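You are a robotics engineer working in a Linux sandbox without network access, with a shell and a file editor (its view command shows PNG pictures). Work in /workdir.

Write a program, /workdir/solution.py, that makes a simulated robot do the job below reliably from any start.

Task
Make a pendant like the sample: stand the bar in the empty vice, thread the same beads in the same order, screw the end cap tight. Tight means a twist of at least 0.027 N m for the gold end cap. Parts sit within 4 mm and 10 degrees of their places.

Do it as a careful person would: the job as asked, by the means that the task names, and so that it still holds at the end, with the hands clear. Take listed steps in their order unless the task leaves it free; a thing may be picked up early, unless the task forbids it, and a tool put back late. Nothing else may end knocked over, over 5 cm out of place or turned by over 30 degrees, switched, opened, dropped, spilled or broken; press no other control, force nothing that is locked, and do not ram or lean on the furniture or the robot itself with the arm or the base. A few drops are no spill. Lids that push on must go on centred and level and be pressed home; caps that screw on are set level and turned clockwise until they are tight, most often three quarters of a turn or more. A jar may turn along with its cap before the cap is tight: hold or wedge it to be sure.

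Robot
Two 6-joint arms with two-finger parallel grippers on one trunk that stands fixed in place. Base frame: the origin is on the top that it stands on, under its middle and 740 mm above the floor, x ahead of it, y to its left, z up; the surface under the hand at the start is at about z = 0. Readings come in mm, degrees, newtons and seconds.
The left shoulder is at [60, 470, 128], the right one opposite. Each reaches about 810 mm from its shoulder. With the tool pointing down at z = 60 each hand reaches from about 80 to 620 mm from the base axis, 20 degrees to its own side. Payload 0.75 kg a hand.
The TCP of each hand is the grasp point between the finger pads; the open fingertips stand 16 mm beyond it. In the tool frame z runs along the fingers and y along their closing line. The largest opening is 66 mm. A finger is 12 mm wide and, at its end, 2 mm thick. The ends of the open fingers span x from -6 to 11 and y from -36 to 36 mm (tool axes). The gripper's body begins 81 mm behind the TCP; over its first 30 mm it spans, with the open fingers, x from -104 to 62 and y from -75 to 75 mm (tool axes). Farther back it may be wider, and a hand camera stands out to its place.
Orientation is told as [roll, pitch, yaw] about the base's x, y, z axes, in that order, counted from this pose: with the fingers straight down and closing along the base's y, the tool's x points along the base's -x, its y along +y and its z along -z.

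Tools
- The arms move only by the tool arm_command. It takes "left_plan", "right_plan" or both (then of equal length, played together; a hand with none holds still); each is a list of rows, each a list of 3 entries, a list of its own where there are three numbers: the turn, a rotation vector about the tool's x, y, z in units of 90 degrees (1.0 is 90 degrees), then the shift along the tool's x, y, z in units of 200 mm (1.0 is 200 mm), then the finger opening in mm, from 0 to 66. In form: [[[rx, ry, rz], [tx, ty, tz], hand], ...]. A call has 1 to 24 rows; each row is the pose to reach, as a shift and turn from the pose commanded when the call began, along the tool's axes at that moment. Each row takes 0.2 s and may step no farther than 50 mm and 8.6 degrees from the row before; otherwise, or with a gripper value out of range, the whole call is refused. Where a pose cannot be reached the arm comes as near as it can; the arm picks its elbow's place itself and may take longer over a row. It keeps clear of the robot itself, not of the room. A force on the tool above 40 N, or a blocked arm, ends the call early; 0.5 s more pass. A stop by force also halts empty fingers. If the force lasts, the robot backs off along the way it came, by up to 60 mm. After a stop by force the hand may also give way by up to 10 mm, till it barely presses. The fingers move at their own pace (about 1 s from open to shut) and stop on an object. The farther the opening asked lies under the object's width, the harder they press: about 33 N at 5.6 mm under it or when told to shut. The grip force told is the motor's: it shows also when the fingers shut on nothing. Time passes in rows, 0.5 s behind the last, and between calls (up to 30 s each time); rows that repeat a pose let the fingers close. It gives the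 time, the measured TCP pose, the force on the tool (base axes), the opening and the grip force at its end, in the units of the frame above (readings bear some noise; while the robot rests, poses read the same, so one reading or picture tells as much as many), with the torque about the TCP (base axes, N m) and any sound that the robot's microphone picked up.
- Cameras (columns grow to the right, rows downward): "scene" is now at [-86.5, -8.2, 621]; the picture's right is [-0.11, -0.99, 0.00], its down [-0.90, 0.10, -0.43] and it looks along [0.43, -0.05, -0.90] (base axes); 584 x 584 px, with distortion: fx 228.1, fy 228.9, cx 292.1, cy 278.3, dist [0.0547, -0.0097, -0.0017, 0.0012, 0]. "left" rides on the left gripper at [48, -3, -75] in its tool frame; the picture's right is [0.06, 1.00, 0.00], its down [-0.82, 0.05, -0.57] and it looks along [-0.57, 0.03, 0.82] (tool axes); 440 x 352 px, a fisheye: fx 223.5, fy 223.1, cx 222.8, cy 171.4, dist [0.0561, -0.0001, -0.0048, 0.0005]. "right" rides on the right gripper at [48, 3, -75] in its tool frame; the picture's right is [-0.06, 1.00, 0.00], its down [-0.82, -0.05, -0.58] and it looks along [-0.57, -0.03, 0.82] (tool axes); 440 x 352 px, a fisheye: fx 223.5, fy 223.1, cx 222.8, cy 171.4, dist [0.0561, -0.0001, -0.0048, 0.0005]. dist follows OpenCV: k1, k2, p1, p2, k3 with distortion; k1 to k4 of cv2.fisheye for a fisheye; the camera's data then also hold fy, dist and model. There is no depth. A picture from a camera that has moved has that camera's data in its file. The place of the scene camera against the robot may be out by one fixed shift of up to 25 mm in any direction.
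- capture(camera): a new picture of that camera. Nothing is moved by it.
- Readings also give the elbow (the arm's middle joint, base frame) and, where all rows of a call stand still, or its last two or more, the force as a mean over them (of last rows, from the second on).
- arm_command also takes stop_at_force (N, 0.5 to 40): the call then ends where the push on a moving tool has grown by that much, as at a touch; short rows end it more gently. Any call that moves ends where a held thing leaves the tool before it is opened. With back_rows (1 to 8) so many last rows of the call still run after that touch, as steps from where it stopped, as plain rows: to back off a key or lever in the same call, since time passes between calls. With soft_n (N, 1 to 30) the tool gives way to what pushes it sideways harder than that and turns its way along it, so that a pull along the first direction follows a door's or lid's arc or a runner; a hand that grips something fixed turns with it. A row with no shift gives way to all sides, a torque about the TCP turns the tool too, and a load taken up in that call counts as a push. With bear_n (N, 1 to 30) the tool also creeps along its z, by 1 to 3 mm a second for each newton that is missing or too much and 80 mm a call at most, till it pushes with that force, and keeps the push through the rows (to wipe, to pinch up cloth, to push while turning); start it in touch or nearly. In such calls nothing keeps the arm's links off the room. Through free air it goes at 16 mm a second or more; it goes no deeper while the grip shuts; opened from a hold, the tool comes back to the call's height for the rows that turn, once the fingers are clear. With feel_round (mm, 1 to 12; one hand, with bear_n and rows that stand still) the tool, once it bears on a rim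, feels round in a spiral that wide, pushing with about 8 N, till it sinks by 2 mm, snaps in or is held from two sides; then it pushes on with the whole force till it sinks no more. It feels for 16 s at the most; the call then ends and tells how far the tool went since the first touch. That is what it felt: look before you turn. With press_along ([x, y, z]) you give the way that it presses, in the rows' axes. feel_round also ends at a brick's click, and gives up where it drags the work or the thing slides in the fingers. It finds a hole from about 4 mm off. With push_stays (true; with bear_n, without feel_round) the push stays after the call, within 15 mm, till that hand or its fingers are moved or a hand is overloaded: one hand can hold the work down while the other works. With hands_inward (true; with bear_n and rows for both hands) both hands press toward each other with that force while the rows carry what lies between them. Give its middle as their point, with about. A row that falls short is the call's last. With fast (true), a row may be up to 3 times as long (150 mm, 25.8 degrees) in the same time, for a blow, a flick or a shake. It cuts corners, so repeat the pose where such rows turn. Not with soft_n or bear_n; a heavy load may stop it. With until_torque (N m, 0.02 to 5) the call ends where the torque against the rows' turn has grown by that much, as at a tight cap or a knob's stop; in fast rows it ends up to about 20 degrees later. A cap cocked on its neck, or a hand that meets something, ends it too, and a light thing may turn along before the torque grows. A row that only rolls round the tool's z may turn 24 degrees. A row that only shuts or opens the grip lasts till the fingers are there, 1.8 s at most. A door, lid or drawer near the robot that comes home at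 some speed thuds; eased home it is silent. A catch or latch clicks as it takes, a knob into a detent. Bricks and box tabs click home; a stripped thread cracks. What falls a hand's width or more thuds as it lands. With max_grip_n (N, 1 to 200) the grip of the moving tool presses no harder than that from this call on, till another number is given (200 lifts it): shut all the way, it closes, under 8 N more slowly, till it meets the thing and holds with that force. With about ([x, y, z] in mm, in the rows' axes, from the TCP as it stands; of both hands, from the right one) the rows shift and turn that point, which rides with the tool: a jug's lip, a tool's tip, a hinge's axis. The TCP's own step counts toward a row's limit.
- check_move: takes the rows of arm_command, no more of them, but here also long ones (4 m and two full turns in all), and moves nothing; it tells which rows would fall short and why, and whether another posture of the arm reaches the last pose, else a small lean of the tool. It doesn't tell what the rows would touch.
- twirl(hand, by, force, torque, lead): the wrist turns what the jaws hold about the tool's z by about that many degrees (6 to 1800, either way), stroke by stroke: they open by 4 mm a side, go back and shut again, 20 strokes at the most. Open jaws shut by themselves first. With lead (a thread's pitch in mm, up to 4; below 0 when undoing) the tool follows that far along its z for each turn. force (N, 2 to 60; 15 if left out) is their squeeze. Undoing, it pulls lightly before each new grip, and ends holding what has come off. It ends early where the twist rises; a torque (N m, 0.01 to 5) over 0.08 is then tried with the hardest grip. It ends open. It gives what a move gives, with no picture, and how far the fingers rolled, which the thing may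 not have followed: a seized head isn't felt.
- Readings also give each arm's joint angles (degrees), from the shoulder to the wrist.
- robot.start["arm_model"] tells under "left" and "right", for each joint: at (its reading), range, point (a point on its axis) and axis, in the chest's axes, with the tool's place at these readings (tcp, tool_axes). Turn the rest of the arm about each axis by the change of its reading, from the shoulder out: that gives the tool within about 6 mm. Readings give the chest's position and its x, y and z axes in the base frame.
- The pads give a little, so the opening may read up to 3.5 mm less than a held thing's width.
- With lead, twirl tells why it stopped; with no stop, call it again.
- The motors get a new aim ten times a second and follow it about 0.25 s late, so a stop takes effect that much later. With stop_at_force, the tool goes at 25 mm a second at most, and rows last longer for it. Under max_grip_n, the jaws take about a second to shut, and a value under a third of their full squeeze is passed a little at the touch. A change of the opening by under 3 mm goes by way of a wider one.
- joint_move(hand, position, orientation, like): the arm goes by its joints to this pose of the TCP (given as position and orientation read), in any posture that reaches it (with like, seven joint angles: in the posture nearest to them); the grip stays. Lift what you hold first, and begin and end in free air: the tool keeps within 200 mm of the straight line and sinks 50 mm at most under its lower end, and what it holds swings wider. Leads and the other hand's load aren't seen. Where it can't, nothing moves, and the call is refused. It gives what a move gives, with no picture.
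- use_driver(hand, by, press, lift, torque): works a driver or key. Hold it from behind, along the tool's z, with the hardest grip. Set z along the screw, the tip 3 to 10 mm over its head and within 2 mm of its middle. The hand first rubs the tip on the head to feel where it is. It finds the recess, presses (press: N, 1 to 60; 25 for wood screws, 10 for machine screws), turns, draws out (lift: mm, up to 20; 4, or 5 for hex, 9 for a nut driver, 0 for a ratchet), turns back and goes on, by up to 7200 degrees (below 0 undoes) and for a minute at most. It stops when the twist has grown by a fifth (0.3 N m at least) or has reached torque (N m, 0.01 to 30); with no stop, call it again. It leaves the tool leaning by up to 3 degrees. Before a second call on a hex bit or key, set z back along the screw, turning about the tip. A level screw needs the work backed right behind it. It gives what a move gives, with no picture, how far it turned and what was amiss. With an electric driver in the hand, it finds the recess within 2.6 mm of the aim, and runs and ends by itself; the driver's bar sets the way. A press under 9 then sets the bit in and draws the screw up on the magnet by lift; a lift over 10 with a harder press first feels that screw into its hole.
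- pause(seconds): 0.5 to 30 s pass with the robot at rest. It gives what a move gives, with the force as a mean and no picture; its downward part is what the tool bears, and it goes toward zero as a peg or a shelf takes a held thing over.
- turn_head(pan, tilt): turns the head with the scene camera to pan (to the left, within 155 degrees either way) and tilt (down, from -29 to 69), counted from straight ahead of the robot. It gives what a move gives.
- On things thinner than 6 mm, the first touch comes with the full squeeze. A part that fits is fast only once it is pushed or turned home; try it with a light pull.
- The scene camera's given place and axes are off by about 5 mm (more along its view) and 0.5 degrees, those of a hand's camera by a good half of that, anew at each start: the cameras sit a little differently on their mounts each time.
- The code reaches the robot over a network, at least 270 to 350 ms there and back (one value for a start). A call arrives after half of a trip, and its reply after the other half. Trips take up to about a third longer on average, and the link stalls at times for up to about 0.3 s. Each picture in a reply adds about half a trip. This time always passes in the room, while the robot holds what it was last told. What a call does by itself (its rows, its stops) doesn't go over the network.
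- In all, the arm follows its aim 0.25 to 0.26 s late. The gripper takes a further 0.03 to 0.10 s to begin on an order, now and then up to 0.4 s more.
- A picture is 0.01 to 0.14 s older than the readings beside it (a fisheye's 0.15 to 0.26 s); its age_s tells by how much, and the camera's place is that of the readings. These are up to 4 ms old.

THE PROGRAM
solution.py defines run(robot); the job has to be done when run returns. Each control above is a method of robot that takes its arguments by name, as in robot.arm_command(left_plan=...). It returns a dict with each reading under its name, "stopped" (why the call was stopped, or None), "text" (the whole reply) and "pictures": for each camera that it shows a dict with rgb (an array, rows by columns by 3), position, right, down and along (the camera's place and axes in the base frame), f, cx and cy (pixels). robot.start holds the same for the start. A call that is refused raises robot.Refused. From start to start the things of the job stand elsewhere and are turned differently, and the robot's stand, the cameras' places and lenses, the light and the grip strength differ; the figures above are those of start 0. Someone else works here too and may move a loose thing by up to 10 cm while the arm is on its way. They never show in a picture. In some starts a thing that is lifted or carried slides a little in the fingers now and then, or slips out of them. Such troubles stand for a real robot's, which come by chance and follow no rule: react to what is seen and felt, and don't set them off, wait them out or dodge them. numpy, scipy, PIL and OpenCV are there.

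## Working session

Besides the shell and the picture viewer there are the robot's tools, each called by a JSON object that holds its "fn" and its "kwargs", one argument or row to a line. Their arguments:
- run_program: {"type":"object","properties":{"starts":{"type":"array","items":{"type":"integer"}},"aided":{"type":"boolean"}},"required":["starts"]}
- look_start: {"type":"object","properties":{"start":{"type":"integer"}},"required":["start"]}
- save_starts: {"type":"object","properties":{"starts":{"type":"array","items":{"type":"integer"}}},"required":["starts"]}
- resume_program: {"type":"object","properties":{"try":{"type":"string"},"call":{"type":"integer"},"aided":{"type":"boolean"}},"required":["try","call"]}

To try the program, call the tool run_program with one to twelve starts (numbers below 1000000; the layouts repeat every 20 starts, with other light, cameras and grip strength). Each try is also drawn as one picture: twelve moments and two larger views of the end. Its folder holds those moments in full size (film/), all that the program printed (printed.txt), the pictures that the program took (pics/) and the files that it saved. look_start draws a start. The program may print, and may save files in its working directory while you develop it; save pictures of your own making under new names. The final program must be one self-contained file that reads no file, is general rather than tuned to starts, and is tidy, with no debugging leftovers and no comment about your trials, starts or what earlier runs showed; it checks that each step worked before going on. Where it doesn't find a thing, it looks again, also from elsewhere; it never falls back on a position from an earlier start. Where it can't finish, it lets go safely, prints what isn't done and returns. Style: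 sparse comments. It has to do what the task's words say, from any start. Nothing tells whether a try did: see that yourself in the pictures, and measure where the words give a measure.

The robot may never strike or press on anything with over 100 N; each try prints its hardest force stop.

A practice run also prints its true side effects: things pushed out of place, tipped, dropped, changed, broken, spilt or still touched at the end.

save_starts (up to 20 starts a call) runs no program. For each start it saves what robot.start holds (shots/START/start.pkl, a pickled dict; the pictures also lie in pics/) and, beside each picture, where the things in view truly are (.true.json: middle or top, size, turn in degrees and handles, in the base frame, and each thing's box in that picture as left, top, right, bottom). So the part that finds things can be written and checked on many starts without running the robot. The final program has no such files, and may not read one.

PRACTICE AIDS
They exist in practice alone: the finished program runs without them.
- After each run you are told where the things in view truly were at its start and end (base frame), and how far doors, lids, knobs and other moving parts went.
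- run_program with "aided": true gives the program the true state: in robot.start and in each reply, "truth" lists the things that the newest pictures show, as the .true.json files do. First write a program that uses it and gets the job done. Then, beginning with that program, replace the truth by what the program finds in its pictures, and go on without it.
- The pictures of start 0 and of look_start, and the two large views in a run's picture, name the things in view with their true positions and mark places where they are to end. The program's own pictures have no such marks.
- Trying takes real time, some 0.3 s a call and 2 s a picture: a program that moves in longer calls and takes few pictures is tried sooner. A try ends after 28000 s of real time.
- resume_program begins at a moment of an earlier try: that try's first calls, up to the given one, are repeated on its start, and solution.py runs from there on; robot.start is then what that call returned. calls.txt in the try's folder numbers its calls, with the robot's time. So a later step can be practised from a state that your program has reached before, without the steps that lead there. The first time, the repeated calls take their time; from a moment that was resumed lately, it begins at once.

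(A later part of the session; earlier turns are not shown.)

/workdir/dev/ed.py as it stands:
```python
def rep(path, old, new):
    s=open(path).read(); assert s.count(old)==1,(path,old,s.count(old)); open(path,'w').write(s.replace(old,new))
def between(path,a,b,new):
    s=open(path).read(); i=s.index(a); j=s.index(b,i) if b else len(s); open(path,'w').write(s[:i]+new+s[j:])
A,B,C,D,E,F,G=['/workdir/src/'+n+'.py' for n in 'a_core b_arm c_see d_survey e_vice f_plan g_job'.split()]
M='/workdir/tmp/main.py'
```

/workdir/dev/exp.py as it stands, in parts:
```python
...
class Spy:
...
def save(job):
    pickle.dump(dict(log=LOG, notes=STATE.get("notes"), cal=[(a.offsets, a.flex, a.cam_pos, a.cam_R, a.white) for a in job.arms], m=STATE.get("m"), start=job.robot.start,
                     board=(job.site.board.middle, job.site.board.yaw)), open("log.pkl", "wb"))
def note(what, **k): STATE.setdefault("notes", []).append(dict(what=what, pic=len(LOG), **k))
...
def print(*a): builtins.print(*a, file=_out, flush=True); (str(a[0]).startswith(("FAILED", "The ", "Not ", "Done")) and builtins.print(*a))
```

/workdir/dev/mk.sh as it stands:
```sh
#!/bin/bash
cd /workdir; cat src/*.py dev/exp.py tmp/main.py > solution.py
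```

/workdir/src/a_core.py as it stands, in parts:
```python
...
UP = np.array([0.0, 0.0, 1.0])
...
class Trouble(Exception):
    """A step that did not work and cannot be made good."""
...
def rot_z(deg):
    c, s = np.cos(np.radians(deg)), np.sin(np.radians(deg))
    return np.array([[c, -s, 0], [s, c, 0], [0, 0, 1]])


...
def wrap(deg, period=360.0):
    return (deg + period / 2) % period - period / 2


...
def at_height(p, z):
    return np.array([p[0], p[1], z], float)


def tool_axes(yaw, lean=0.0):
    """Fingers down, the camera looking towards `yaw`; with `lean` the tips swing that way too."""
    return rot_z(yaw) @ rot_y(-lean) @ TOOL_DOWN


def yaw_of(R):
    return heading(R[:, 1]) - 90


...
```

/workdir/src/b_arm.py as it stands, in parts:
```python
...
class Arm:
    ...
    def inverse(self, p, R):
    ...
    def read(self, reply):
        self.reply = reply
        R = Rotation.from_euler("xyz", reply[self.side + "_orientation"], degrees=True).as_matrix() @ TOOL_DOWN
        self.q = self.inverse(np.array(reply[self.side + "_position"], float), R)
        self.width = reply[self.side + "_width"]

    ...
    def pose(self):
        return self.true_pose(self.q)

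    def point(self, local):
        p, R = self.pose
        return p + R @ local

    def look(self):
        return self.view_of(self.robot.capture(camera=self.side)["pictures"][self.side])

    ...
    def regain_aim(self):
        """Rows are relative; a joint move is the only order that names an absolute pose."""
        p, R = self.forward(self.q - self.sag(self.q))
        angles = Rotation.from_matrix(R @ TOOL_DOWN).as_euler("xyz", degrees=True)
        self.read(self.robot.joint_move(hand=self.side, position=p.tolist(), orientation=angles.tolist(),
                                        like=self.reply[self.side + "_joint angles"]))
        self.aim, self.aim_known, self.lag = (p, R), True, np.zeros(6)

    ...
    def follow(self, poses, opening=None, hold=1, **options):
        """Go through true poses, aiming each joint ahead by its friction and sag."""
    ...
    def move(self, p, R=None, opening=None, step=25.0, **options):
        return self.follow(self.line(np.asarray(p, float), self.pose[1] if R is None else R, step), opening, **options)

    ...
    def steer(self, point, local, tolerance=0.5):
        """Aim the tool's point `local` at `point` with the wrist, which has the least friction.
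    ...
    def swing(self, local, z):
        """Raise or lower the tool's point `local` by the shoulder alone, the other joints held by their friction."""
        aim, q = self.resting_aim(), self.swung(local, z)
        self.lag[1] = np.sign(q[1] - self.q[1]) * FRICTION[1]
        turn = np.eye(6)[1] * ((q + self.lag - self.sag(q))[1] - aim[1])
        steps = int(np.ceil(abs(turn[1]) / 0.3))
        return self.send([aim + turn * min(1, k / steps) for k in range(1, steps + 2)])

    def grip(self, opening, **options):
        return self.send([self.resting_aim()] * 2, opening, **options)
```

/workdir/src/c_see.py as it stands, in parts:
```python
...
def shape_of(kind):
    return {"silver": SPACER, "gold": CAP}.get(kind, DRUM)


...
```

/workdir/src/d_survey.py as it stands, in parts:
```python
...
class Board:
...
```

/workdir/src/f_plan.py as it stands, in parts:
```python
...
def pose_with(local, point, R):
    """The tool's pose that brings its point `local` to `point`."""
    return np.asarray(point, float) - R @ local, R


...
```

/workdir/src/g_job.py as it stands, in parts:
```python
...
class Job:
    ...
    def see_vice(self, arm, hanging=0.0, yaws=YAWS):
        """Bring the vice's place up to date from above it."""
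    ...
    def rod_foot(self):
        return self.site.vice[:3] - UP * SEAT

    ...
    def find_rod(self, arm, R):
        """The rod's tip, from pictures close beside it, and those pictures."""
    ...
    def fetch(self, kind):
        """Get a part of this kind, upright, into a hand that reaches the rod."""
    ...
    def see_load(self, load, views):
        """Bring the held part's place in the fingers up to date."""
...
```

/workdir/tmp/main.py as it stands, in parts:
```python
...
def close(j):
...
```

{"fn": "run_program", "kwargs": {
  "starts": [8,5,12,3],
  "aided": true
}}

```text
start 8: the program ran to its end; ended at 135 s after 51 calls; force stops 0; side effects: pendant bar is still touched; picture: runs/022_start8/film.png
truly, at the start (base frame, mm): bead vice middle [215.0, -40.0, 24.0], turned 124.0 degrees; pendant bar middle [219.0, 33.0, 57.0], turned -180.0 degrees; silver spacer bead middle [297.0, -230.0, 4.0], turned 172.0 degrees; teal drum bead middle [207.0, 204.0, 6.0], turned 20.0 degrees; purple drum bead middle [301.0, -139.0, 6.0], turned 25.0 degrees; orange drum bead middle [294.0, -191.0, 6.0], turned -133.0 degrees; blue drum bead middle [46.0, -209.0, 6.0], turned 120.0 degrees; silver spacer bead middle [232.0, 81.0, 16.0], turned -39.0 degrees; gold end cap middle [367.0, 95.0, 6.0], turned 170.0 degrees; beading board middle [179.0, -40.0, 13.0], turned 90.0 degrees; sample pendant middle [140.0, 95.0, 64.0], turned 90.0 degrees; green drum bead middle [131.0, -156.0, 18.0], turned 90.0 degrees; pink drum bead middle [179.0, -200.0, 18.0], turned 90.0 degrees
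truly, at the end (base frame, mm): bead vice middle [215.0, -40.0, 24.0], turned 124.0 degrees; pendant bar middle [191.0, -50.0, 127.0], turned 30.0 degrees; silver spacer bead middle [297.0, -230.0, 4.0], turned 172.0 degrees; teal drum bead middle [207.0, 204.0, 6.0], turned 20.0 degrees; purple drum bead middle [301.0, -139.0, 6.0], turned 25.0 degrees; orange drum bead middle [294.0, -191.0, 6.0], turned -133.0 degrees; blue drum bead middle [46.0, -209.0, 6.0], turned 120.0 degrees; silver spacer bead middle [232.0, 81.0, 16.0], turned -38.0 degrees; beading board middle [179.0, -40.0, 13.0], turned 90.0 degrees; green drum bead middle [131.0, -156.0, 18.0], turned 90.0 degrees; sample pendant middle [140.0, 95.0, 64.0], turned 90.0 degrees; pink drum bead middle [179.0, -200.0, 18.0], turned 90.0 degrees
The sample, from the vice up: teal, purple
FAILED ['run', 'run', 'set_bar', 'cheapest'] Trouble('there is no way to set the bar in the vice')

start 5: the program ran to its end; ended at 639 s after 333 calls; force stops 0; side effects: pendant bead0 is still touched; pendant end is still touched; picture: runs/022_start5/film.png
truly, at the start (base frame, mm): bead vice middle [170.0, -50.0, 24.0], turned 1.0 degrees; pendant bar middle [219.0, 83.0, 57.0], turned 180.0 degrees; silver spacer bead middle [15.0, -138.0, 4.0], turned -62.0 degrees; teal drum bead middle [139.0, 270.0, 6.0], turned -138.0 degrees; purple drum bead middle [363.0, -63.0, 6.0], turned 116.0 degrees; orange drum bead middle [344.0, 119.0, 6.0], turned 45.0 degrees; blue drum bead middle [244.0, 174.0, 18.0], turned 115.0 degrees; silver spacer bead middle [295.0, 17.0, 4.0], turned 38.0 degrees; gold end cap middle [169.0, -120.0, 18.0], turned 110.0 degrees; pink drum bead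 middle [179.0, -150.0, 18.0], turned 90.0 degrees; beading board middle [179.0, 10.0, 13.0], turned 90.0 degrees; sample pendant middle [140.0, 145.0, 64.0], turned 90.0 degrees; green drum bead middle [131.0, -106.0, 18.0], turned 90.0 degrees
truly, at the end (base frame, mm): bead vice middle [170.0, -50.0, 24.0], turned 1.0 degrees; pendant bar middle [180.0, -29.0, 90.0], turned -169.0 degrees; silver spacer bead middle [179.0, -23.0, 122.0], turned -37.0 degrees; teal drum bead middle [180.0, -31.0, 80.0], turned -143.0 degrees; purple drum bead middle [180.0, -29.0, 91.0], turned 152.0 degrees; orange drum bead middle [179.0, -26.0, 101.0], turned 22.0 degrees; blue drum bead middle [179.0, -24.0, 112.0], turned 99.0 degrees; silver spacer bead middle [180.0, -34.0, 71.0], turned 51.0 degrees; gold end cap middle [179.0, -20.0, 135.0], turned -119.0 degrees; beading board middle [179.0, 10.0, 13.0], turned 90.0 degrees; green drum bead middle [131.0, -106.0, 18.0], turned 90.0 degrees; pink drum bead middle [179.0, -150.0, 18.0], turned 90.0 degrees; sample pendant middle [140.0, 145.0, 64.0], turned 90.0 degrees
The sample, from the vice up: silver, teal, purple, orange, blue, silver
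FAILED ['run', 'run', 'close', 'enter'] Trouble('the rod is not to be seen')

start 12: the program ran to its end; ended at 1253 s after 774 calls; force stops 0; side effects: none; picture: runs/022_start12/film.png
truly, at the start (base frame, mm): bead vice middle [188.0, -17.0, 24.0], turned 137.0 degrees; pendant bar middle [269.0, 33.0, 57.0], turned 180.0 degrees; silver spacer bead middle [282.0, -305.0, 4.0], turned 19.0 degrees; teal drum bead middle [112.0, -241.0, 6.0], turned -76.0 degrees; purple drum bead middle [248.0, -105.0, 18.0], turned 10.0 degrees; orange drum bead middle [165.0, -125.0, 18.0], turned -170.0 degrees; blue drum bead middle [331.0, 19.0, 6.0], turned 54.0 degrees; silver spacer bead middle [166.0, -272.0, 4.0], turned -124.0 degrees; gold end cap middle [331.0, 217.0, 6.0], turned 95.0 degrees; sample pendant middle [190.0, 95.0, 64.0], turned 90.0 degrees; pink drum bead middle [229.0, -200.0, 18.0], turned 90.0 degrees; beading board middle [229.0, -40.0, 13.0], turned 90.0 degrees; green drum bead middle [181.0, -156.0, 18.0], turned 90.0 degrees
truly, at the end (base frame, mm): bead vice middle [188.0, -18.0, 24.0], turned 137.0 degrees; silver spacer bead middle [188.0, -18.0, 98.0], turned 119.0 degrees; teal drum bead middle [188.0, -18.0, 55.0], turned -99.0 degrees; purple drum bead middle [189.0, -18.0, 66.0], turned 5.0 degrees; orange drum bead middle [188.0, -18.0, 77.0], turned 134.0 degrees; blue drum bead middle [189.0, -18.0, 88.0], turned -57.0 degrees; silver spacer bead middle [188.0, -18.0, 46.0], turned -116.0 degrees; gold end cap middle [188.0, -18.0, 110.0], turned 152.0 degrees; beading board middle [229.0, -40.0, 13.0], turned 90.0 degrees; sample pendant middle [190.0, 95.0, 64.0], turned 90.0 degrees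; green drum bead middle [181.0, -156.0, 18.0], turned 90.0 degrees; pink drum bead middle [229.0, -200.0, 18.0], turned 90.0 degrees
The sample, from the vice up: silver, teal, purple, orange, blue, silver

start 3: the program ran to its end; ended at 1178 s after 551 calls; force stops 0; side effects: none; picture: runs/022_start3/film.png
truly, at the start (base frame, mm): bead vice middle [174.0, 138.0, 24.0], turned 159.0 degrees; pendant bar middle [269.0, 183.0, 57.0], turned 180.0 degrees; silver spacer bead middle [189.0, 34.0, 16.0], turned -152.0 degrees; teal drum bead middle [199.0, -79.0, 18.0], turned -141.0 degrees; purple drum bead middle [293.0, 110.0, 18.0], turned 83.0 degrees; orange drum bead middle [272.0, -125.0, 6.0], turned -6.0 degrees; blue drum bead middle [439.0, -38.0, 6.0], turned 114.0 degrees; silver spacer bead middle [404.0, -9.0, 4.0], turned -177.0 degrees; gold end cap middle [261.0, 124.0, 18.0], turned 104.0 degrees; pink drum bead middle [229.0, -50.0, 18.0], turned 90.0 degrees; green drum bead middle [181.0, -6.0, 18.0], turned 90.0 degrees; beading board middle [229.0, 110.0, 13.0], turned 90.0 degrees; sample pendant middle [190.0, 245.0, 64.0], turned 90.0 degrees
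truly, at the end (base frame, mm): bead vice middle [176.0, 132.0, 24.0], turned 150.0 degrees; pendant bar middle [176.0, 131.0, 65.0], turned 150.0 degrees; silver spacer bead middle [175.0, 129.0, 98.0], turned -149.0 degrees; teal drum bead middle [176.0, 131.0, 55.0], turned -144.0 degrees; purple drum bead middle [176.0, 130.0, 66.0], turned 76.0 degrees; orange drum bead middle [176.0, 130.0, 77.0], turned 23.0 degrees; blue drum bead middle [175.0, 130.0, 88.0], turned 109.0 degrees; silver spacer bead middle [177.0, 131.0, 46.0], turned -62.0 degrees; gold end cap middle [175.0, 129.0, 111.0], turned 16.0 degrees; beading board middle [229.0, 110.0, 13.0], turned 90.0 degrees; sample pendant middle [190.0, 245.0, 64.0], turned 90.0 degrees; green drum bead middle [181.0, -6.0, 18.0], turned 90.0 degrees; pink drum bead middle [229.0, -50.0, 18.0], turned 90.0 degrees
The sample, from the vice up: silver, teal, purple, orange, blue, silver
```

```bash
cd /workdir && for s in 8 5 12 3; do echo == $s; grep -E "bar|peck|rod|!!" runs/022_start$s/out.txt | grep -v "^examine" | cut -c1-120 | sed 's/pendant bar//; s/thread\/fetch\///' | awk '/^  rod/{printf "%s",$0; next}{print}' | tr -s ' ' ; done; for s in 12 3; do sed -n '/^entered/,$p' runs/022_start$s/out.txt | cut -c1-200 | tr -s ' ' | tr -d "'"; done
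```

```text
== 8
bar plan left 0 lean 0
 grip take_bar 1.6 33.0
 bar init [ 4.02 0. 40.57]
 bar seen 18 [ 2.52 0.4 37.07] -2.8 [' [227 37 78] y180 t0']
 bar seen 19 [ 4.12 0.4 39.07] 0.4 [' [199 -49 127] y30 t1']
FAILED ['run', 'run', 'set_bar', 'cheapest'] Trouble('there is no way to set the bar in the vice')
== 5
bar plan left 0 lean 0
 grip take_bar 1.8 21.2
 bar init [ 3.65 0. 40.47]
 bar seen 18 [ 3.45 0.3 39.97] -0.3 [' [218 87 79] y-180 t0']
 bar seen 19 [ 4.35 0.4 40.97] 1.3 [' [146 -64 127] y30 t1']
 bar seen 20 [ 4.35 0.4 40.97] 1.3 [' [177 -49 86] y-178 t11']
 bar [5.61 0.87 0.13]
 bar [ 5.13 -0.04 -2.38]
 bar [ 6.68 0.07 -4.1 ]
 bar [ 7.74 -0.4 -12.28]
 rod 26 [-0.4 0. 72.5] 1.0 66] y-180 t0 peck [ 0.76 -0.11 -6.1 ] from [ 0.21 -0.7 7.54]
 rod 33 [ 0.47 -3.75 73. ] 1.18 (0.9281158768670768, 'silver') 66] y-179 t3 peck [-0.22 -0.33 -7.45] from [0.18 0.27 1.28]
 rod 46 [-0.2 0.09 73. ] 0.77 (1.5776808286604858, 'teal') 66] y-179 t0 peck [ 1.14 -0.05 -4.95] from [0.01 0.03 5.43]
 rod 53 [ 0.4 0.3 73. ] 0.78 (1.7457003012832832, 'purple') 66] y-179 t0 peck [ 0.12 0.68 -3.85] from [-0.66 0.62 3.22]
 rod 60 [ 0.3 -0. 73. ] 0.75 (1.9927404066367638, 'orange') 66] y-179 t0 peck [ 0.61 -0.23 -6.93] from [-0.02 -0.11 4.6 ]
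 rod 67 [-0.41 0.16 72.5 ] 0.55 (2.1346553348032358, 'blue') 66] y-179 t0 peck [ 2.06 -0.15 0.27] from [0.03 1.38 7.04]
 rod 70 [-0.47 -0.27 73. ] 0.56 (2.182793000392835, 'blue') 66] y-178 t0 peck [0.7 0.53 0.93] from [-0.31 -0.24 5.65]
 rod 73 [-0.51 -0.34 72.5 ] 0.52 (2.1598529973734193, 'blue') 66] y-178 t0 peck [ 1.19 0.38 -4.91] from [ 0.83 -0.01 5.81]
 rod 80 [-0.47 -0.26 72.5 ] 0.89 (1.873389490140264, 'silver') 66] y-178 t0 peck [ 0.46 0.4 -2.24] from [-0.06 0.23 6.48]
 rod 83 [ 1.44 -1.69 73. ] 0.03 (0.2258658906716872, 'silver') 1] y-169 t15FAILED ['run', 'run', 'close', 'enter'] Trouble('the rod is not to be seen')
== 12
bar plan left 0 lean 0
 grip take_bar 1.7 33.0
 bar init [ 2.75 0. 42.03]
 bar seen 18 [ 1.45 0.1 38.03] -2.9 [' [269 35 79] y180 t0']
 bar seen 19 [ 3.45 0.2 40.53] 1.1 [' [195 -40 130] y105 t0']
 bar seen 20 [ 3.45 0.2 40.53] 1.1 [' [193 -20 91] y136 t10']
 bar [-5.39 0.18 -3.41]
 bar [-7.04 0.35 -3.88]
 bar [ -9.15 -0.07 -13.24]
 rod 26 [ 0.1 -0.4 73.5] 0.96 66] y137 t0 peck [ 0.44 0.21 -5.94] from [-0.54 0.06 5.64]
 rod 33 [-0.06 0.07 73. ] 0.69 (1.2975706515321255, 'silver') 66] y137 t0 peck [ 1.34 -0.57 -1.51] from [-0.09 -0.33 3.68]
 rod 36 [ 0.1 0.25 73. ] 0.98 (1.3609644902234017, 'silver') 66] y137 t0 peck [ 0.86 -0.16 -1.32] from [-0.24 -0.11 5.7 ]
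 rod 39 [ 0.02 0.27 73. ] 0.94 (1.215303817801084, 'silver') 66] y137 t0 peck [ 1.17 0.11 -1.29] from [1.42 0.13 4.61]
 rod 42 [ 0.12 0.25 73. ] 1.01 (1.170503753599675, 'silver') 66] y137 t0 peck [-0.9 -0.12 -6. ] from [-0.32 0.06 4.45]
 rod 49 [-0.21 0.09 73.5 ] 0.89 (1.5759490584865194, 'teal') 66] y137 t0 peck [ 1.25 -0.08 -1.87] from [ 0.08 -0.05 5.65]
 rod 52 [ 0.16 0.36 73.5 ] 0.91 (1.6026521046919868, 'teal') 66] y137 t0 peck [-0.23 -0.08 -1.72] from [ 0.4 -0.36 6.09]
 rod 55 [ 0.13 0.39 73. ] 0.92 (1.5739954479589755, 'teal') 66] y137 t0 peck [ 0.75 0.06 -1.6 ] from [ 0.48 -0.02 6.41]
 rod 58 [ 0.03 0.39 73. ] 0.9 (1.4855024713584808, 'teal') 66] y137 t0 peck [ 0.64 0.32 -1.29] from [-1.15 0.21 4.65]
 peck [ 1.07 -0.41 5.19] from [-1.15 0.21 4.65]
 rod 61 [-0.11 0.09 73. ] 0.82 (1.5556994634529804, 'teal') 66] y137 t0 peck [ 1.38 0.47 -1.48] from [0.65 0.58 5.73]
 rod 64 [-0.11 -0.19 73.5 ] 0.99 (1.5741102068074753, 'teal') 66] y137 t0 peck [ 1.01 -0.65 -1.89] from [-0.02 -0.68 4.66]
 rod 67 [ 0.06 -0.09 73.5 ] 0.93 (1.5091400281014813, 'teal') 66] y137 t0 peck [ 1.46 0.1 -2.01] from [0.06 0.3 4.65]
 peck [ 0.91 -0.06 5.13] from [0.06 0.3 4.65]
 rod 70 [ 0.23 0.39 72.5 ] 0.81 (1.5737816485575504, 'teal') 66] y137 t0 peck [ 1.78 1.05 -0.84] from [1.4 0.94 5.17]
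 peck [1.28 1.33 5.9 ] from [1.4 0.94 5.17]
 rod 73 [ 0.36 0.25 73. ] 0.98 (1.5469015234667498, 'teal') 66] y137 t0 peck [-0.77 -1.32 -3.78] from [-0.98 -1.21 4.51]
 rod 80 [ 0.2 0.2 73. ] 0.86 (1.8285556058576364, 'purple') 66] y137 t0 peck [-1.11 1.11 -1.17] from [-0.95 -0.4 4.55]
 peck [-2.08 0.54 5.35] from [-0.95 -0.4 4.55]
 rod 83 [ 0.4 0.2 73. ] 0.86 (1.8495380309827871, 'purple') 66] y137 t0 peck [ 1.32 0.12 -1.24] from [-0.18 0.01 5.32]
 rod 86 [ 0.2 0.1 72.5] 0.76 (1.7776044145709973, 'purple') 66] y137 t0 peck [ 1.29 -1.1 -0.88] from [ 0.79 -0.14 5.52]
 rod 89 [ 0.1 0.05 73.5 ] 0.92 (1.7976123982392274, 'purple') 66] y137 t0 peck [ 1.33 0.23 -1.79] from [-1.14 0.13 5.78]
 rod 92 [ 0.45 0.3 73. ] 0.8 (1.7323176953871826, 'purple') 66] y137 t0 peck [ 0.15 0.33 -1.39] from [0.11 0.34 6.02]
 rod 95 [-0.05 -0.05 73. ] 0.94 (1.9589827263441055, 'purple') 66] y137 t0 peck [ 0.79 0.35 -1.36] from [-0.25 -1.25 6.24]
 rod 98 [ 0.35 0.4 73. ] 0.85 (1.8745404446562004, 'purple') 66] y137 t0 peck [ 0.5 -0.24 -1.43] from [-0.04 0. 5.75]
 rod 101 [ 0.2 0.3 73. ] 0.69 (1.7528534597576668, 'purple') 66] y137 t0 peck [ 2.17 2.26 -1.25] from [1.43 2.29 6.05]
 rod 104 [ 0.25 0.15 73.5 ] 0.87 (1.7385806384037465, 'purple') 66] y137 t0 peck [-1.9 -1.2 -4.28] from [-0.85 -1.12 5.95]
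 rod 111 [-0.2 -0.39 72.5 ] 0.76 (1.6672971645276486, 'orange') 66] y137 t0 peck [ 0.58 -0.36 -6.27] from [ 0.69 -0.24 4.27]
 rod 118 [ 0.05 0.35 73. ] 0.52 (2.057797490287912, 'blue') 66] y137 t0 peck [ 1.04 0.08 -0.92] from [-0.03 0.05 6.29]
 peck [0.58 0.39 5.64] from [-0.03 0.05 6.29]
 rod 121 [-1.06 -1.06 73. ] 0.47 (2.1207119811649764, 'blue') 66] y136 t1 peck [ 0.74 -0.19 -0.91] from [ 0.2 -0.23 6.3 ]
 rod 124 [ 0.32 0.25 73.5 ] 0.54 (1.9978428492484166, 'blue') 66] y136 t0 peck [-0.52 -0.39 -1.5 ] from [-0.04 -0.31 6.08]
 rod 127 [ 0.22 0.22 73.5 ] 0.68 (2.1523315541051793, 'blue') 66] y136 t0 peck [-0.33 -0.8 -1.81] from [-0.83 0.29 5.77]
 rod 130 [ 0.18 0.15 73. ] 0.64 (2.0167449976785283, 'blue') 66] y136 t0 peck [ 0.67 0.59 -1.34] from [0.92 0.34 5.68]
 rod 133 [ 0.35 -0.01 73. ] 0.65 (2.1477970208110126, 'blue') 66] y136 t0 peck [ 1.36 -1.45 -1.08] from [ 1.18 -1.41 6.31]
 rod 136 [ 0.25 -0.01 73. ] 0.67 (2.156111727059825, 'blue') 66] y136 t0 peck [-0.41 0.48 -4.1 ] from [ 0.3 -0.71 5.19]
 rod 143 [-0.11 -0.44 73. ] 0.64 (2.040423596129182, 'silver') 66] y136 t0 peck [ 0.47 -0.28 -5.64] from [-1.15 -0.49 5.16]
== 3
bar plan left 0 lean 0
 grip take_bar 1.8 31.0
 bar init [ 3.27 0. 39.56]
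 bar seen 18 [ 3.67 -0.1 39.56] 0.6 [' [269 180 81] y180 t0']
 bar seen 19 [ 0.37 -0.4 49.06] -4.1 [' [179 107 133] y105 t1']
 bar seen 20 [ 0.37 -0.4 49.06] -4.1 [' [182 130 99] y160 t16']
 bar [ 5.4 -0.2 -3.49]
 bar [ 9.81 0.07 -3.89]
 bar [11.27 -0.32 -7.96]
 rod 26 [-0.4 -2.2 73. ] 0.6 66] y159 t2 peck [ 2.61 0.38 -0.11] from [0.28 0.08 6.03]
 rod 29 [-0.6 -3.2 73. ] 0.66 66] y159 t3 peck [ 2.09 0.6 -0.14] from [ 0.77 -0.29 7.2 ]
 rod 32 [-0.6 -3.2 73. ] 0.67 66] y159 t3 peck [ 2.71 -0.47 -0.24] from [ 1.2 -0.87 5.67]
 rod 35 [-0.5 -3.2 73. ] 0.66 66] y159 t3 peck [ 3.2 0.12 -0.2 ] from [-0.7 -0.04 6.99]
 rod 38 [ 1.3 0.8 73. ] 0.55 66] y159 t0 peck [ 2.37 1.22 -0.12] from [0.69 0.17 6.68]
 rod 41 [ 1.4 0.4 72.5] 0.5 66] y159 t0 peck [ 4.11 -1.33 0.42] from [-0.09 -0.57 5.51]
 rod 44 [ 1.1 0.3 72.5] 0.6 66] y159 t0 peck [ 2.72 -0.55 0.23] from [-0.26 0.01 5.36]
 rod 47 [ 1.1 0.7 73. ] 0.53 66] y158 t0 peck [ 2.9 0.57 -0.37] from [1.14 1.37 5.9 ]
 rod 50 [ 0.8 0.8 73. ] 0.53 66] y158 t0 peck [-1.07 -1.55 -7.08] from [-1.12 -0.6 5.26]
 rod 57 [ 1.28 0.38 72.5 ] 0.49 (1.153315231973159, 'silver') 66] y159 t0 peck [ 1.68 0.01 -1.9 ] from [ 0.18 -0.21 7.48]
 rod 60 [ 1.2 0.57 73. ] 0.61 (1.1246028421896106, 'silver') 66] y159 t0 peck [ 1.02 0.07 -1.93] from [-1.16 -0.2 7.04]
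 rod 63 [ 0.88 0.15 73. ] 0.58 (1.2124215951721082, 'silver') 66] y159 t0 peck [ 1.85 -0.42 -2.26] from [0.68 0.22 3.93]
 rod 66 [ 0.81 0.32 73. ] 0.64 (1.197873017927477, 'silver') 66] y159 t0 peck [-0.14 0.07 -6.56] from [-0.76 0.2 5.53]
 rod 79 [ 0.84 0.37 73. ] 0.54 (1.6485439716618755, 'teal') 66] y159 t0 peck [-0.99 0.45 -6.04] from [-0.3 0.07 4.99]
 rod 88 [-0.05 -1.85 73.5 ] 0.61 (1.709011385403168, 'purple') 66] y159 t2 peck [ 1.14 0.07 -5.12] from [0.31 0.95 6.25]
 rod 97 [ 1.18 0.1 72.5 ] 0.42 (1.6604624522295441, 'orange') 66] y159 t0 peck [ 2.27 -0.24 -0.13] from [ 0.47 -0.02 7.58]
 rod 100 [ 0.98 -0.1 72.5 ] 0.46 (1.7997968549855194, 'orange') 66] y159 t0 peck [ 0.21 0.07 -6.05] from [-0.25 -0.51 5.5 ]
 rod 107 [ 1.14 0.56 73. ] 0.36 (1.978076165530877, 'blue') 66] y159 t0 peck [-1.15 -0.11 -5.98] from [-0.39 -0.3 4.67]
 rod 114 [ 1.16 1.34 73.5 ] 0.56 (1.5953989455297366, 'silver') 66] y159 t0 peck [ 2.24 -0.25 -1.75] from [-0.21 0.01 4.94]
 rod 117 [ 1.46 1.44 73. ] 0.36 (1.5698457437167839, 'silver') 66] y159 t0 peck [ 1.96 -1.24 -3.79] from [-0.3 0.06 5.87]
 !! 537 twirl the twist at the wrist rose to the torque asked for [] close
 !! 539 twirl the twist at the wrist rose to the torque asked for [] close
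 !! 541 twirl the twist at the wrist rose to the torque asked for [] close
 !! 543 twirl the grip shut on nothing [] close
 !! 545 twirl the twist at the wrist rose to the torque asked for [] close
 !! 547 twirl the twist at the wrist rose to the torque asked for [] close
entered [-0.19 -1.39 78.96] -75 10.5 [-1.3, 3.4, 2.0] 0.02 [(bead, 24.0, 137.0, 0), (pend, 65.0, 136.0, 0), (gold, 111.0, 66.0, 1)]
centred [ 0.15 -1.02 78.95] -75 10.5 [3.7, -13.1, 4.4] -0.1 [(bead, 24.0, 137.0, 0), (pend, 65.0, 136.0, 0), (gold, 111.0, 66.0, 0)]
open [ 0.15 -1.06 79.07] -75 20.6 [0.0, 0.8, -1.0] 0.08 [(bead, 24.0, 137.0, 0), (pend, 66.0, 136.0, 0), (gold, 111.0, 66.0, 0)]
 grip close 10.5 33.4
shut [-0.12 -0.18 78.27] 25 10.5 [0.7, -2.2, 1.2] -0.05 [(bead, 24.0, 137.0, 0), (pend, 66.0, 136.0, 1), (gold, 111.0, 66.0, 1)]
roll [-0.01 -1.5 77.62] -25 10.3 [2.4, -10.7, 1.8] 0.12 [(bead, 24.0, 137.0, 0), (pend, 66.0, 136.0, 1), (gold, 111.0, 17.0, 0)]
roll [-0.16 -1.56 77.15] -75 10.3 [3.7, -10.0, 1.7] 0.13 [(bead, 24.0, 137.0, 0), (pend, 66.0, 135.0, 0), (gold, 111.0, -33.0, 0)]
roll [-0.25 -1.5 76.92] -125 10.3 [2.7, -10.9, 1.2] 0.1 [(bead, 24.0, 137.0, 0), (pend, 65.0, 135.0, 0), (gold, 111.0, -83.0, 0)]
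roll [-0.72 -1.33 77.1 ] -175 10.3 [2.8, -12.3, 3.4] 0.15 [(bead, 24.0, 137.0, 0), (pend, 65.0, 135.0, 1), (gold, 111.0, -133.0, 0)]
open [-0.73 -0.95 77.12] -175 20.2 [-2.9, 10.0, -2.6] 0.07 [(bead, 24.0, 137.0, 0), (pend, 66.0, 137.0, 3), (gold, 111.0, -131.0, 3)]
 grip close 10.3 32.9
shut [ 0.11 -0.86 76.22] 25 10.3 [1.0, -4.1, -0.4] 0.01 [(bead, 24.0, 137.0, 0), (pend, 66.0, 138.0, 1), (gold, 111.0, -130.0, 1)]
roll [-0.35 -0.75 75.85] -25 10.3 [-0.8, 0.3, -1.8] 0.11 [(bead, 24.0, 137.0, 0), (pend, 66.0, 135.0, 1), (gold, 111.0, -180.0, 0)]
roll [-0.4 -1.13 75.62] -75 10.3 [1.7, -6.1, 0.0] 0.09 [(bead, 24.0, 137.0, 0), (pend, 66.0, 135.0, 0), (gold, 111.0, 130.0, 0)]
roll [-0.99 -1.23 75.47] -125 10.3 [2.3, -6.9, 0.5] 0.12 [(bead, 24.0, 137.0, 0), (pend, 66.0, 135.0, 0), (gold, 111.0, 80.0, 0)]
roll [-0.65 -1.38 75.5 ] -175 10.3 [0.9, -6.1, 1.4] 0.14 [(bead, 24.0, 137.0, 0), (pend, 65.0, 135.0, 1), (gold, 111.0, 30.0, 1)]
open [ 0.65 -2.41 75.57] -175 20.4 [-0.8, 0.3, 0.1] 0.09 [(bead, 24.0, 137.0, 0), (pend, 66.0, 135.0, 0), (gold, 111.0, 31.0, 0)]
 grip close 10.3 32.8
shut [-0.81 0.45 76.35] 25 10.3 [-1.2, 3.0, 0.2] -0.04 [(bead, 24.0, 137.0, 0), (pend, 66.0, 135.0, 1), (gold, 111.0, 31.0, 0)]
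roll [-0.13 -2.42 75.74] -25 10.3 [2.1, -9.1, 5.2] 0.11 [(bead, 24.0, 137.0, 0), (pend, 65.0, 135.0, 1), (gold, 111.0, -19.0, 1)]
roll [-0.64 -1.68 75.65] -75 10.3 [2.1, -10.4, 4.0] 0.13 [(bead, 24.0, 137.0, 0), (pend, 65.0, 135.0, 1), (gold, 111.0, -69.0, 1)]
roll [-0.39 -1.16 75.64] -125 10.3 [1.1, -5.1, 1.3] 0.15 [(bead, 24.0, 137.0, 0), (pend, 66.0, 135.0, 0), (gold, 111.0, -118.0, 0)]
roll [-0.46 -1.97 75.65] -175 10.3 [2.5, -12.6, 4.3] 0.16 [(bead, 24.0, 137.0, 0), (pend, 65.0, 135.0, 0), (gold, 110.0, -167.0, 0)]
open [-0.69 -0.61 75.96] -175 20.4 [-2.8, 12.2, -2.0] 0.12 [(bead, 24.0, 137.0, 0), (pend, 66.0, 135.0, 0), (gold, 110.0, -167.0, 0)]
 grip close 10.3 33.4
shut [ 0.11 -1.23 74.4 ] 25 10.3 [1.7, -7.2, 1.5] -0.05 [(bead, 24.0, 137.0, 0), (pend, 66.0, 135.0, 1), (gold, 111.0, -167.0, 1)]
roll [-0.7 -1.69 74.19] -25 10.5 [1.2, -0.2, -2.5] 0.08 [(bead, 24.0, 137.0, 0), (pend, 66.0, 135.0, 1), (gold, 111.0, 142.0, 1)]
roll [-0.01 -2. 73.73] -75 10.3 [3.1, -13.2, 2.5] 0.15 [(bead, 24.0, 137.0, 0), (pend, 65.0, 135.0, 1), (gold, 110.0, 93.0, 1)]
roll [-0.32 -0.61 73.84] -125 10.3 [0.4, 0.8, -2.0] 0.11 [(bead, 24.0, 137.0, 0), (pend, 66.0, 135.0, 1), (gold, 110.0, 42.0, 0)]
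roll [-0. -1.06 74.3 ] -175 10.3 [0.0, -4.6, -0.5] 0.13 [(bead, 24.0, 137.0, 0), (pend, 66.0, 135.0, 1), (gold, 111.0, -8.0, 1)]
open [-0.53 -0.85 74.41] -175 20.4 [-2.6, 10.2, -2.2] 0.0 [(bead, 24.0, 137.0, 0), (pend, 66.0, 135.0, 0), (gold, 110.0, -7.0, 0)]
 grip close 10.3 33.2
shut [-0.51 -0.82 75.21] 25 10.3 [0.9, -3.0, 1.2] -0.04 [(bead, 24.0, 137.0, 0), (pend, 65.0, 135.0, 0), (gold, 110.0, -7.0, 0)]
roll [ 0.52 -2.28 74.94] -25 10.3 [1.6, -3.4, 0.5] 0.08 [(bead, 24.0, 137.0, 0), (pend, 66.0, 135.0, 1), (gold, 110.0, -58.0, 1)]
roll [-0.18 -2.35 74.69] -75 10.3 [3.6, -11.9, 4.1] 0.12 [(bead, 24.0, 137.0, 0), (pend, 65.0, 135.0, 1), (gold, 110.0, -108.0, 1)]
roll [-1.48 -2.18 74.52] -125 10.3 [1.9, -6.2, 1.1] 0.14 [(bead, 24.0, 137.0, 0), (pend, 65.0, 135.0, 1), (gold, 110.0, -158.0, 1)]
roll [-1. -2.04 74.51] -175 10.3 [2.0, -8.7, 3.3] 0.15 [(bead, 24.0, 137.0, 0), (pend, 65.0, 135.0, 0), (gold, 110.0, 152.0, 0)]
clear [ -0.74 -3.31 101.25] -175 28.3 [-0.1, -0.8, -5.1] 0.02 [(bead, 24.0, 137.0, 0), (pend, 66.0, 135.0, 0), (gold, 110.0, 152.0, 0)]
entered [ 1.67 -0.94 81.39] -75 10.6 [0.1, 3.9, 3.0] 0.04 [(bead, 24.0, 159.0, 0), (pend, 65.0, 159.0, 1), (gold, 111.0, 91.0, 1)]
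centred [ 0.82 -0.23 81.37] -75 10.6 [3.4, -8.0, 0.6] -0.09 [(bead, 24.0, 159.0, 0), (pend, 66.0, 159.0, 1), (gold, 111.0, 91.0, 1)]
 !! 537 twirl the twist at the wrist rose to the torque asked for [] close
twirl [ 5.72 0.22 70.44] -136 66.0 [0.3, 0.1, -0.1] -0.04 [(bead, 24.0, 159.0, 0), (pend, 66.0, 158.0, 1), (gold, 111.0, 83.0, 1)]
[t: 991.7, fingers rolled: 14.0, strokes: 2, stopped: the twist at the wrist rose to the torque asked for]
 !! 539 twirl the twist at the wrist rose to the torque asked for [] close
twirl [ 8.03 -2.84 72.23] -146 66.0 [0.0, 1.1, -0.1] -0.01 [(bead, 24.0, 159.0, 0), (pend, 66.0, 159.0, 2), (gold, 111.0, 74.0, 2)]
[t: 1030.9, fingers rolled: 11.0, strokes: 2, stopped: the twist at the wrist rose to the torque asked for]
 !! 541 twirl the twist at the wrist rose to the torque asked for [] close
twirl [ 8.43 -5.63 73.12] -170 66.0 [0.6, 1.1, 0.6] -0.01 [(bead, 24.0, 159.0, 0), (pend, 65.0, 159.0, 3), (gold, 111.0, 47.0, 3)]
[t: 1071.6, fingers rolled: 25.0, strokes: 2, stopped: the twist at the wrist rose to the torque asked for]
 !! 543 twirl the grip shut on nothing [] close
twirl [12.04 -7.13 59.21] -226 5.5 [-0.7, 2.2, 1.1] -0.05 [(bead, 24.0, 159.0, 0), (pend, 65.0, 158.0, 2), (gold, 111.0, 27.0, 2)]
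[t: 1131.3, fingers rolled: 8.0, strokes: 1, stopped: the grip shut on nothing]
 !! 545 twirl the twist at the wrist rose to the torque asked for [] close
twirl [13.55 -4.92 56.52] -150 32.1 [-0.1, 1.9, 0.4] -0.09 [(bead, 24.0, 150.0, 0), (pend, 65.0, 150.0, 3), (gold, 111.0, 31.0, 3)]
[t: 1159.7, fingers rolled: 11.0, strokes: 2, stopped: the twist at the wrist rose to the torque asked for]
 !! 547 twirl the twist at the wrist rose to the torque asked for [] close
twirl [14.78 -5.03 56.56] -164 12.8 [0.5, -1.7, 1.1] -0.01 [(bead, 24.0, 150.0, 0), (pend, 65.0, 150.0, 3), (gold, 111.0, 16.0, 3)]
[t: 1172.8, fingers rolled: 14.0, strokes: 2, stopped: the twist at the wrist rose to the torque asked for]
clear [15.56 -5.62 85.74] -164 27.7 [0.7, 0.0, -4.8] 0.03 [(bead, 24.0, 150.0, 0), (pend, 65.0, 150.0, 3), (gold, 111.0, 16.0, 3)]
```

```bash
cd /workdir && tail -4 runs/022_start12/calls.txt && cp tmp/main.py tmp/main_hooks.py && python3 - <<'E'
exec(open('dev/ed.py').read())
between('/workdir/tmp/main_hooks.py','def close(j):',None,'')
E
cat tmp/main_hooks.py > tmp/main.py; cat >> tmp/main.py <<'E'
def peckmap(j, kind):
    load = j.fetch(kind); arm = load.arm; R = j.stations[arm][1]; axes = R @ load.axes; foot = -UP * shape_of(kind)[1] / 2
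    j.see_vice(arm, yaws=[yaw_of(R)]); rng = np.random.default_rng(1); S = rot_z(yaw_of(R))
    for k in range(26):
        tip, sure, views = j.find_rod(arm, R); j.see_load(load, views); local = load.point + load.axes @ foot
        target = tip + S[:, :2] @ rng.uniform(-1.3, 1.3, 2)
        arm.move(*load.pose(target + UP * 14, axes, foot), step=7, hold=0); arm.move(*load.pose(target + UP * 8, axes, foot), step=3)
        arm.steer(target, local, 0.35); trace = [arm.point(local)]
        for z in (3.5, 1, -2, -5):
            arm.swing(local, tip[2] + z); trace.append(arm.point(local))
            if z == 3.5 and k < 6: arm.look()
        print("MAP", arm.side[0], kind, *[S.T @ (t - tip) for t in trace]); note("map", trace=[S.T @ (t - tip) for t in trace], side=arm.side, part=kind, point=load.point.copy())
        arm.swing(local, tip[2] + 10)
        if k % 8 == 7: arm.regain_aim()
    raise Trouble("map done")
_run = run
def run(robot):
    if robot.start["t"] < 1:
        Job.read_sample = lambda j: ["purple"]; Job.thread = peckmap
        return _run(robot)
    D = pickle.load(open("/workdir/runs/022_start12/log.pkl", "rb")); now = robot.start
    class Fake:
        start = D["start"]
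        def __getattr__(s, n): return getattr(robot, n)
    j = Job(Spy(Fake()))
    for a, c in zip(j.arms, D["cal"]): a.offsets, a.flex, a.cam_pos, a.cam_R, a.white = c; a.read(now)
    j.site.board = Board(*D["board"]); j.site.vice = [n for n in D["notes"] if n["what"] == "rod"][-1]["vice"]; STATE["m"] = D["m"]
    arm = j.arms[0]; arm.opening = 28; arm.regain_aim()
    mid = j.rod_foot() + UP * 87; R0 = tool_axes(-75); point = np.array([2., 0, 11])
    def rep(tag, look=True):
        if look: arm.look()
        T = {t["name"][:4]: t for t in STATE["last"] if t["name"].startswith(("pendant", "gold", "bead vice"))}
        print(tag, arm.point(point) - mid, round(yaw_of(arm.pose[1])), arm.width, arm.reply[arm.side + "_wrist_force"], arm.reply[arm.side + "_wrist_torque"][2],
              [(t["centre"][2], t["yaw"], t["tilt"]) for k, t in T.items()], (arm.inverse(*arm.aim) - arm.q)[5].round(2))
    def at(turn, dz=0): return pose_with(point, mid - UP * dz, rot_z(-turn) @ R0)
    try:
        arm.move(*at(100), step=4)
        for stroke in range(9):
            arm.follow([at(t) for t in np.linspace(wrap(yaw_of(R0) - yaw_of(arm.pose[1])), -100, 30)], 24); arm.steer(at_height(mid, arm.point(point)[2]), point); arm.grip(0, max_grip_n=10); rep("shut")
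            for a in range(-100, 100, 40):
                arm.follow([at(t) for t in np.linspace(a, a + 40, 8)[1:]]); rep("roll")
            arm.grip(24)
    finally: save(j)
E
dev/mk.sh
```

```text
771 1248.4 s capture
772 1249.7 s arm_command
773 1252.0 s arm_command
774 1252.2 s capture
```

{"fn": "resume_program", "kwargs": {
  "try": "022_start12",
  "call": 774,
  "aided": true
}}

```text
start 12: the program crashed; ended at 1267 s after 6 calls; force stops 0; side effects: pendant bead0 is still touched; pendant end is still touched; picture: runs/023_start12/film.png
truly, at the start (base frame, mm): bead vice middle [188.0, -17.0, 24.0], turned 137.0 degrees; pendant bar middle [269.0, 33.0, 57.0], turned 180.0 degrees; silver spacer bead middle [282.0, -305.0, 4.0], turned 19.0 degrees; teal drum bead middle [112.0, -241.0, 6.0], turned -76.0 degrees; purple drum bead middle [248.0, -105.0, 18.0], turned 10.0 degrees; orange drum bead middle [165.0, -125.0, 18.0], turned -170.0 degrees; blue drum bead middle [331.0, 19.0, 6.0], turned 54.0 degrees; silver spacer bead middle [166.0, -272.0, 4.0], turned -124.0 degrees; gold end cap middle [331.0, 217.0, 6.0], turned 95.0 degrees; sample pendant middle [190.0, 95.0, 64.0], turned 90.0 degrees; pink drum bead middle [229.0, -200.0, 18.0], turned 90.0 degrees; beading board middle [229.0, -40.0, 13.0], turned 90.0 degrees; green drum bead middle [181.0, -156.0, 18.0], turned 90.0 degrees
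truly, at the end (base frame, mm): bead vice middle [188.0, -18.0, 24.0], turned 137.0 degrees; silver spacer bead middle [188.0, -18.0, 98.0], turned 120.0 degrees; teal drum bead middle [188.0, -18.0, 56.0], turned -98.0 degrees; purple drum bead middle [189.0, -18.0, 67.0], turned 7.0 degrees; orange drum bead middle [188.0, -19.0, 78.0], turned 135.0 degrees; blue drum bead middle [189.0, -18.0, 89.0], turned -56.0 degrees; silver spacer bead middle [188.0, -18.0, 46.0], turned -114.0 degrees; gold end cap middle [188.0, -18.0, 110.0], turned 153.0 degrees; beading board middle [229.0, -40.0, 13.0], turned 90.0 degrees; sample pendant middle [190.0, 95.0, 64.0], turned 90.0 degrees; green drum bead middle [181.0, -156.0, 18.0], turned 90.0 degrees; pink drum bead middle [229.0, -200.0, 18.0], turned 90.0 degrees
Traceback (most recent call last):
  File "solution.py", line 1854, in run
    arm.follow([at(t) for t in np.linspace(wrap(yaw_of(R0) - yaw_of(arm.pose[1])), -100, 30)], 24); arm.steer(at_height(mid, arm.point(point)[2]), point); arm.grip(0, max_grip_n=10); rep("shut")
                                                                                                                                                           ~~~~~~~~^^^^^^^^^^^^^^^^^^
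  File "solution.py", line 1753, in g
    r = f(self, *a, **k); hook(self, r, *a, **k); return r
                          ~~~~^^^^^^^^^^^^^^^^^^
TypeError: _() got an unexpected keyword argument 'max_grip_n'
```

```bash
cd /workdir && ls && ls src dev tmp runs | head -150 && wc -l src/*.py
```

```text
dev
pics
runs
shots
solution.py
src
start0
tmp
dev:
base0.py
cam.py
ed.py
exp.py
kin.py
mk.sh
mont.py
off.py
plot.py
show.py
truth.py

runs:
002_start1
003_start0
004_start1
004_start6
005_start10
005_start12
005_start2
006_start0
006_start1
006_start12
006_start6
007_start1
007_start6
008_start1
009_start0
009_start1
009_start2
009_start3
009_start4
009_start5
009_start6
009_start7
009_start8
009_start9
010_start10
010_start11
010_start12
010_start13
010_start14
010_start15
010_start16
010_start17
010_start18
010_start19
011_start8
012_start1
012_start6
013_start1
014_start8
015_start8
016_start8
017_start10
017_start12
017_start15
017_start2
017_start3
018_start1
018_start6
019_start12
019_start5
019_start8
020_start12
020_start5
020_start8
021_start12
021_start5
021_start8
022_start12
022_start3
022_start5
022_start8
023_start12

src:
a_core.py
b_arm.py
c_see.py
d_survey.py
e_vice.py
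f_plan.py
g_job.py

tmp:
a.py
all.png
b.py
layouts.png
m.png
m2.png
main.py
main_bar.py
main_hooks.py
patches.pkl
pnp.pkl
sites.pkl
spots.pkl
t1.py
t2.py
t3.py
t4.py
t5.py
t6.py
t7.py
t8.py
  194 src/a_core.py
  247 src/b_arm.py
  203 src/c_see.py
  291 src/d_survey.py
  185 src/e_vice.py
   95 src/f_plan.py
  501 src/g_job.py
 1716 total
```

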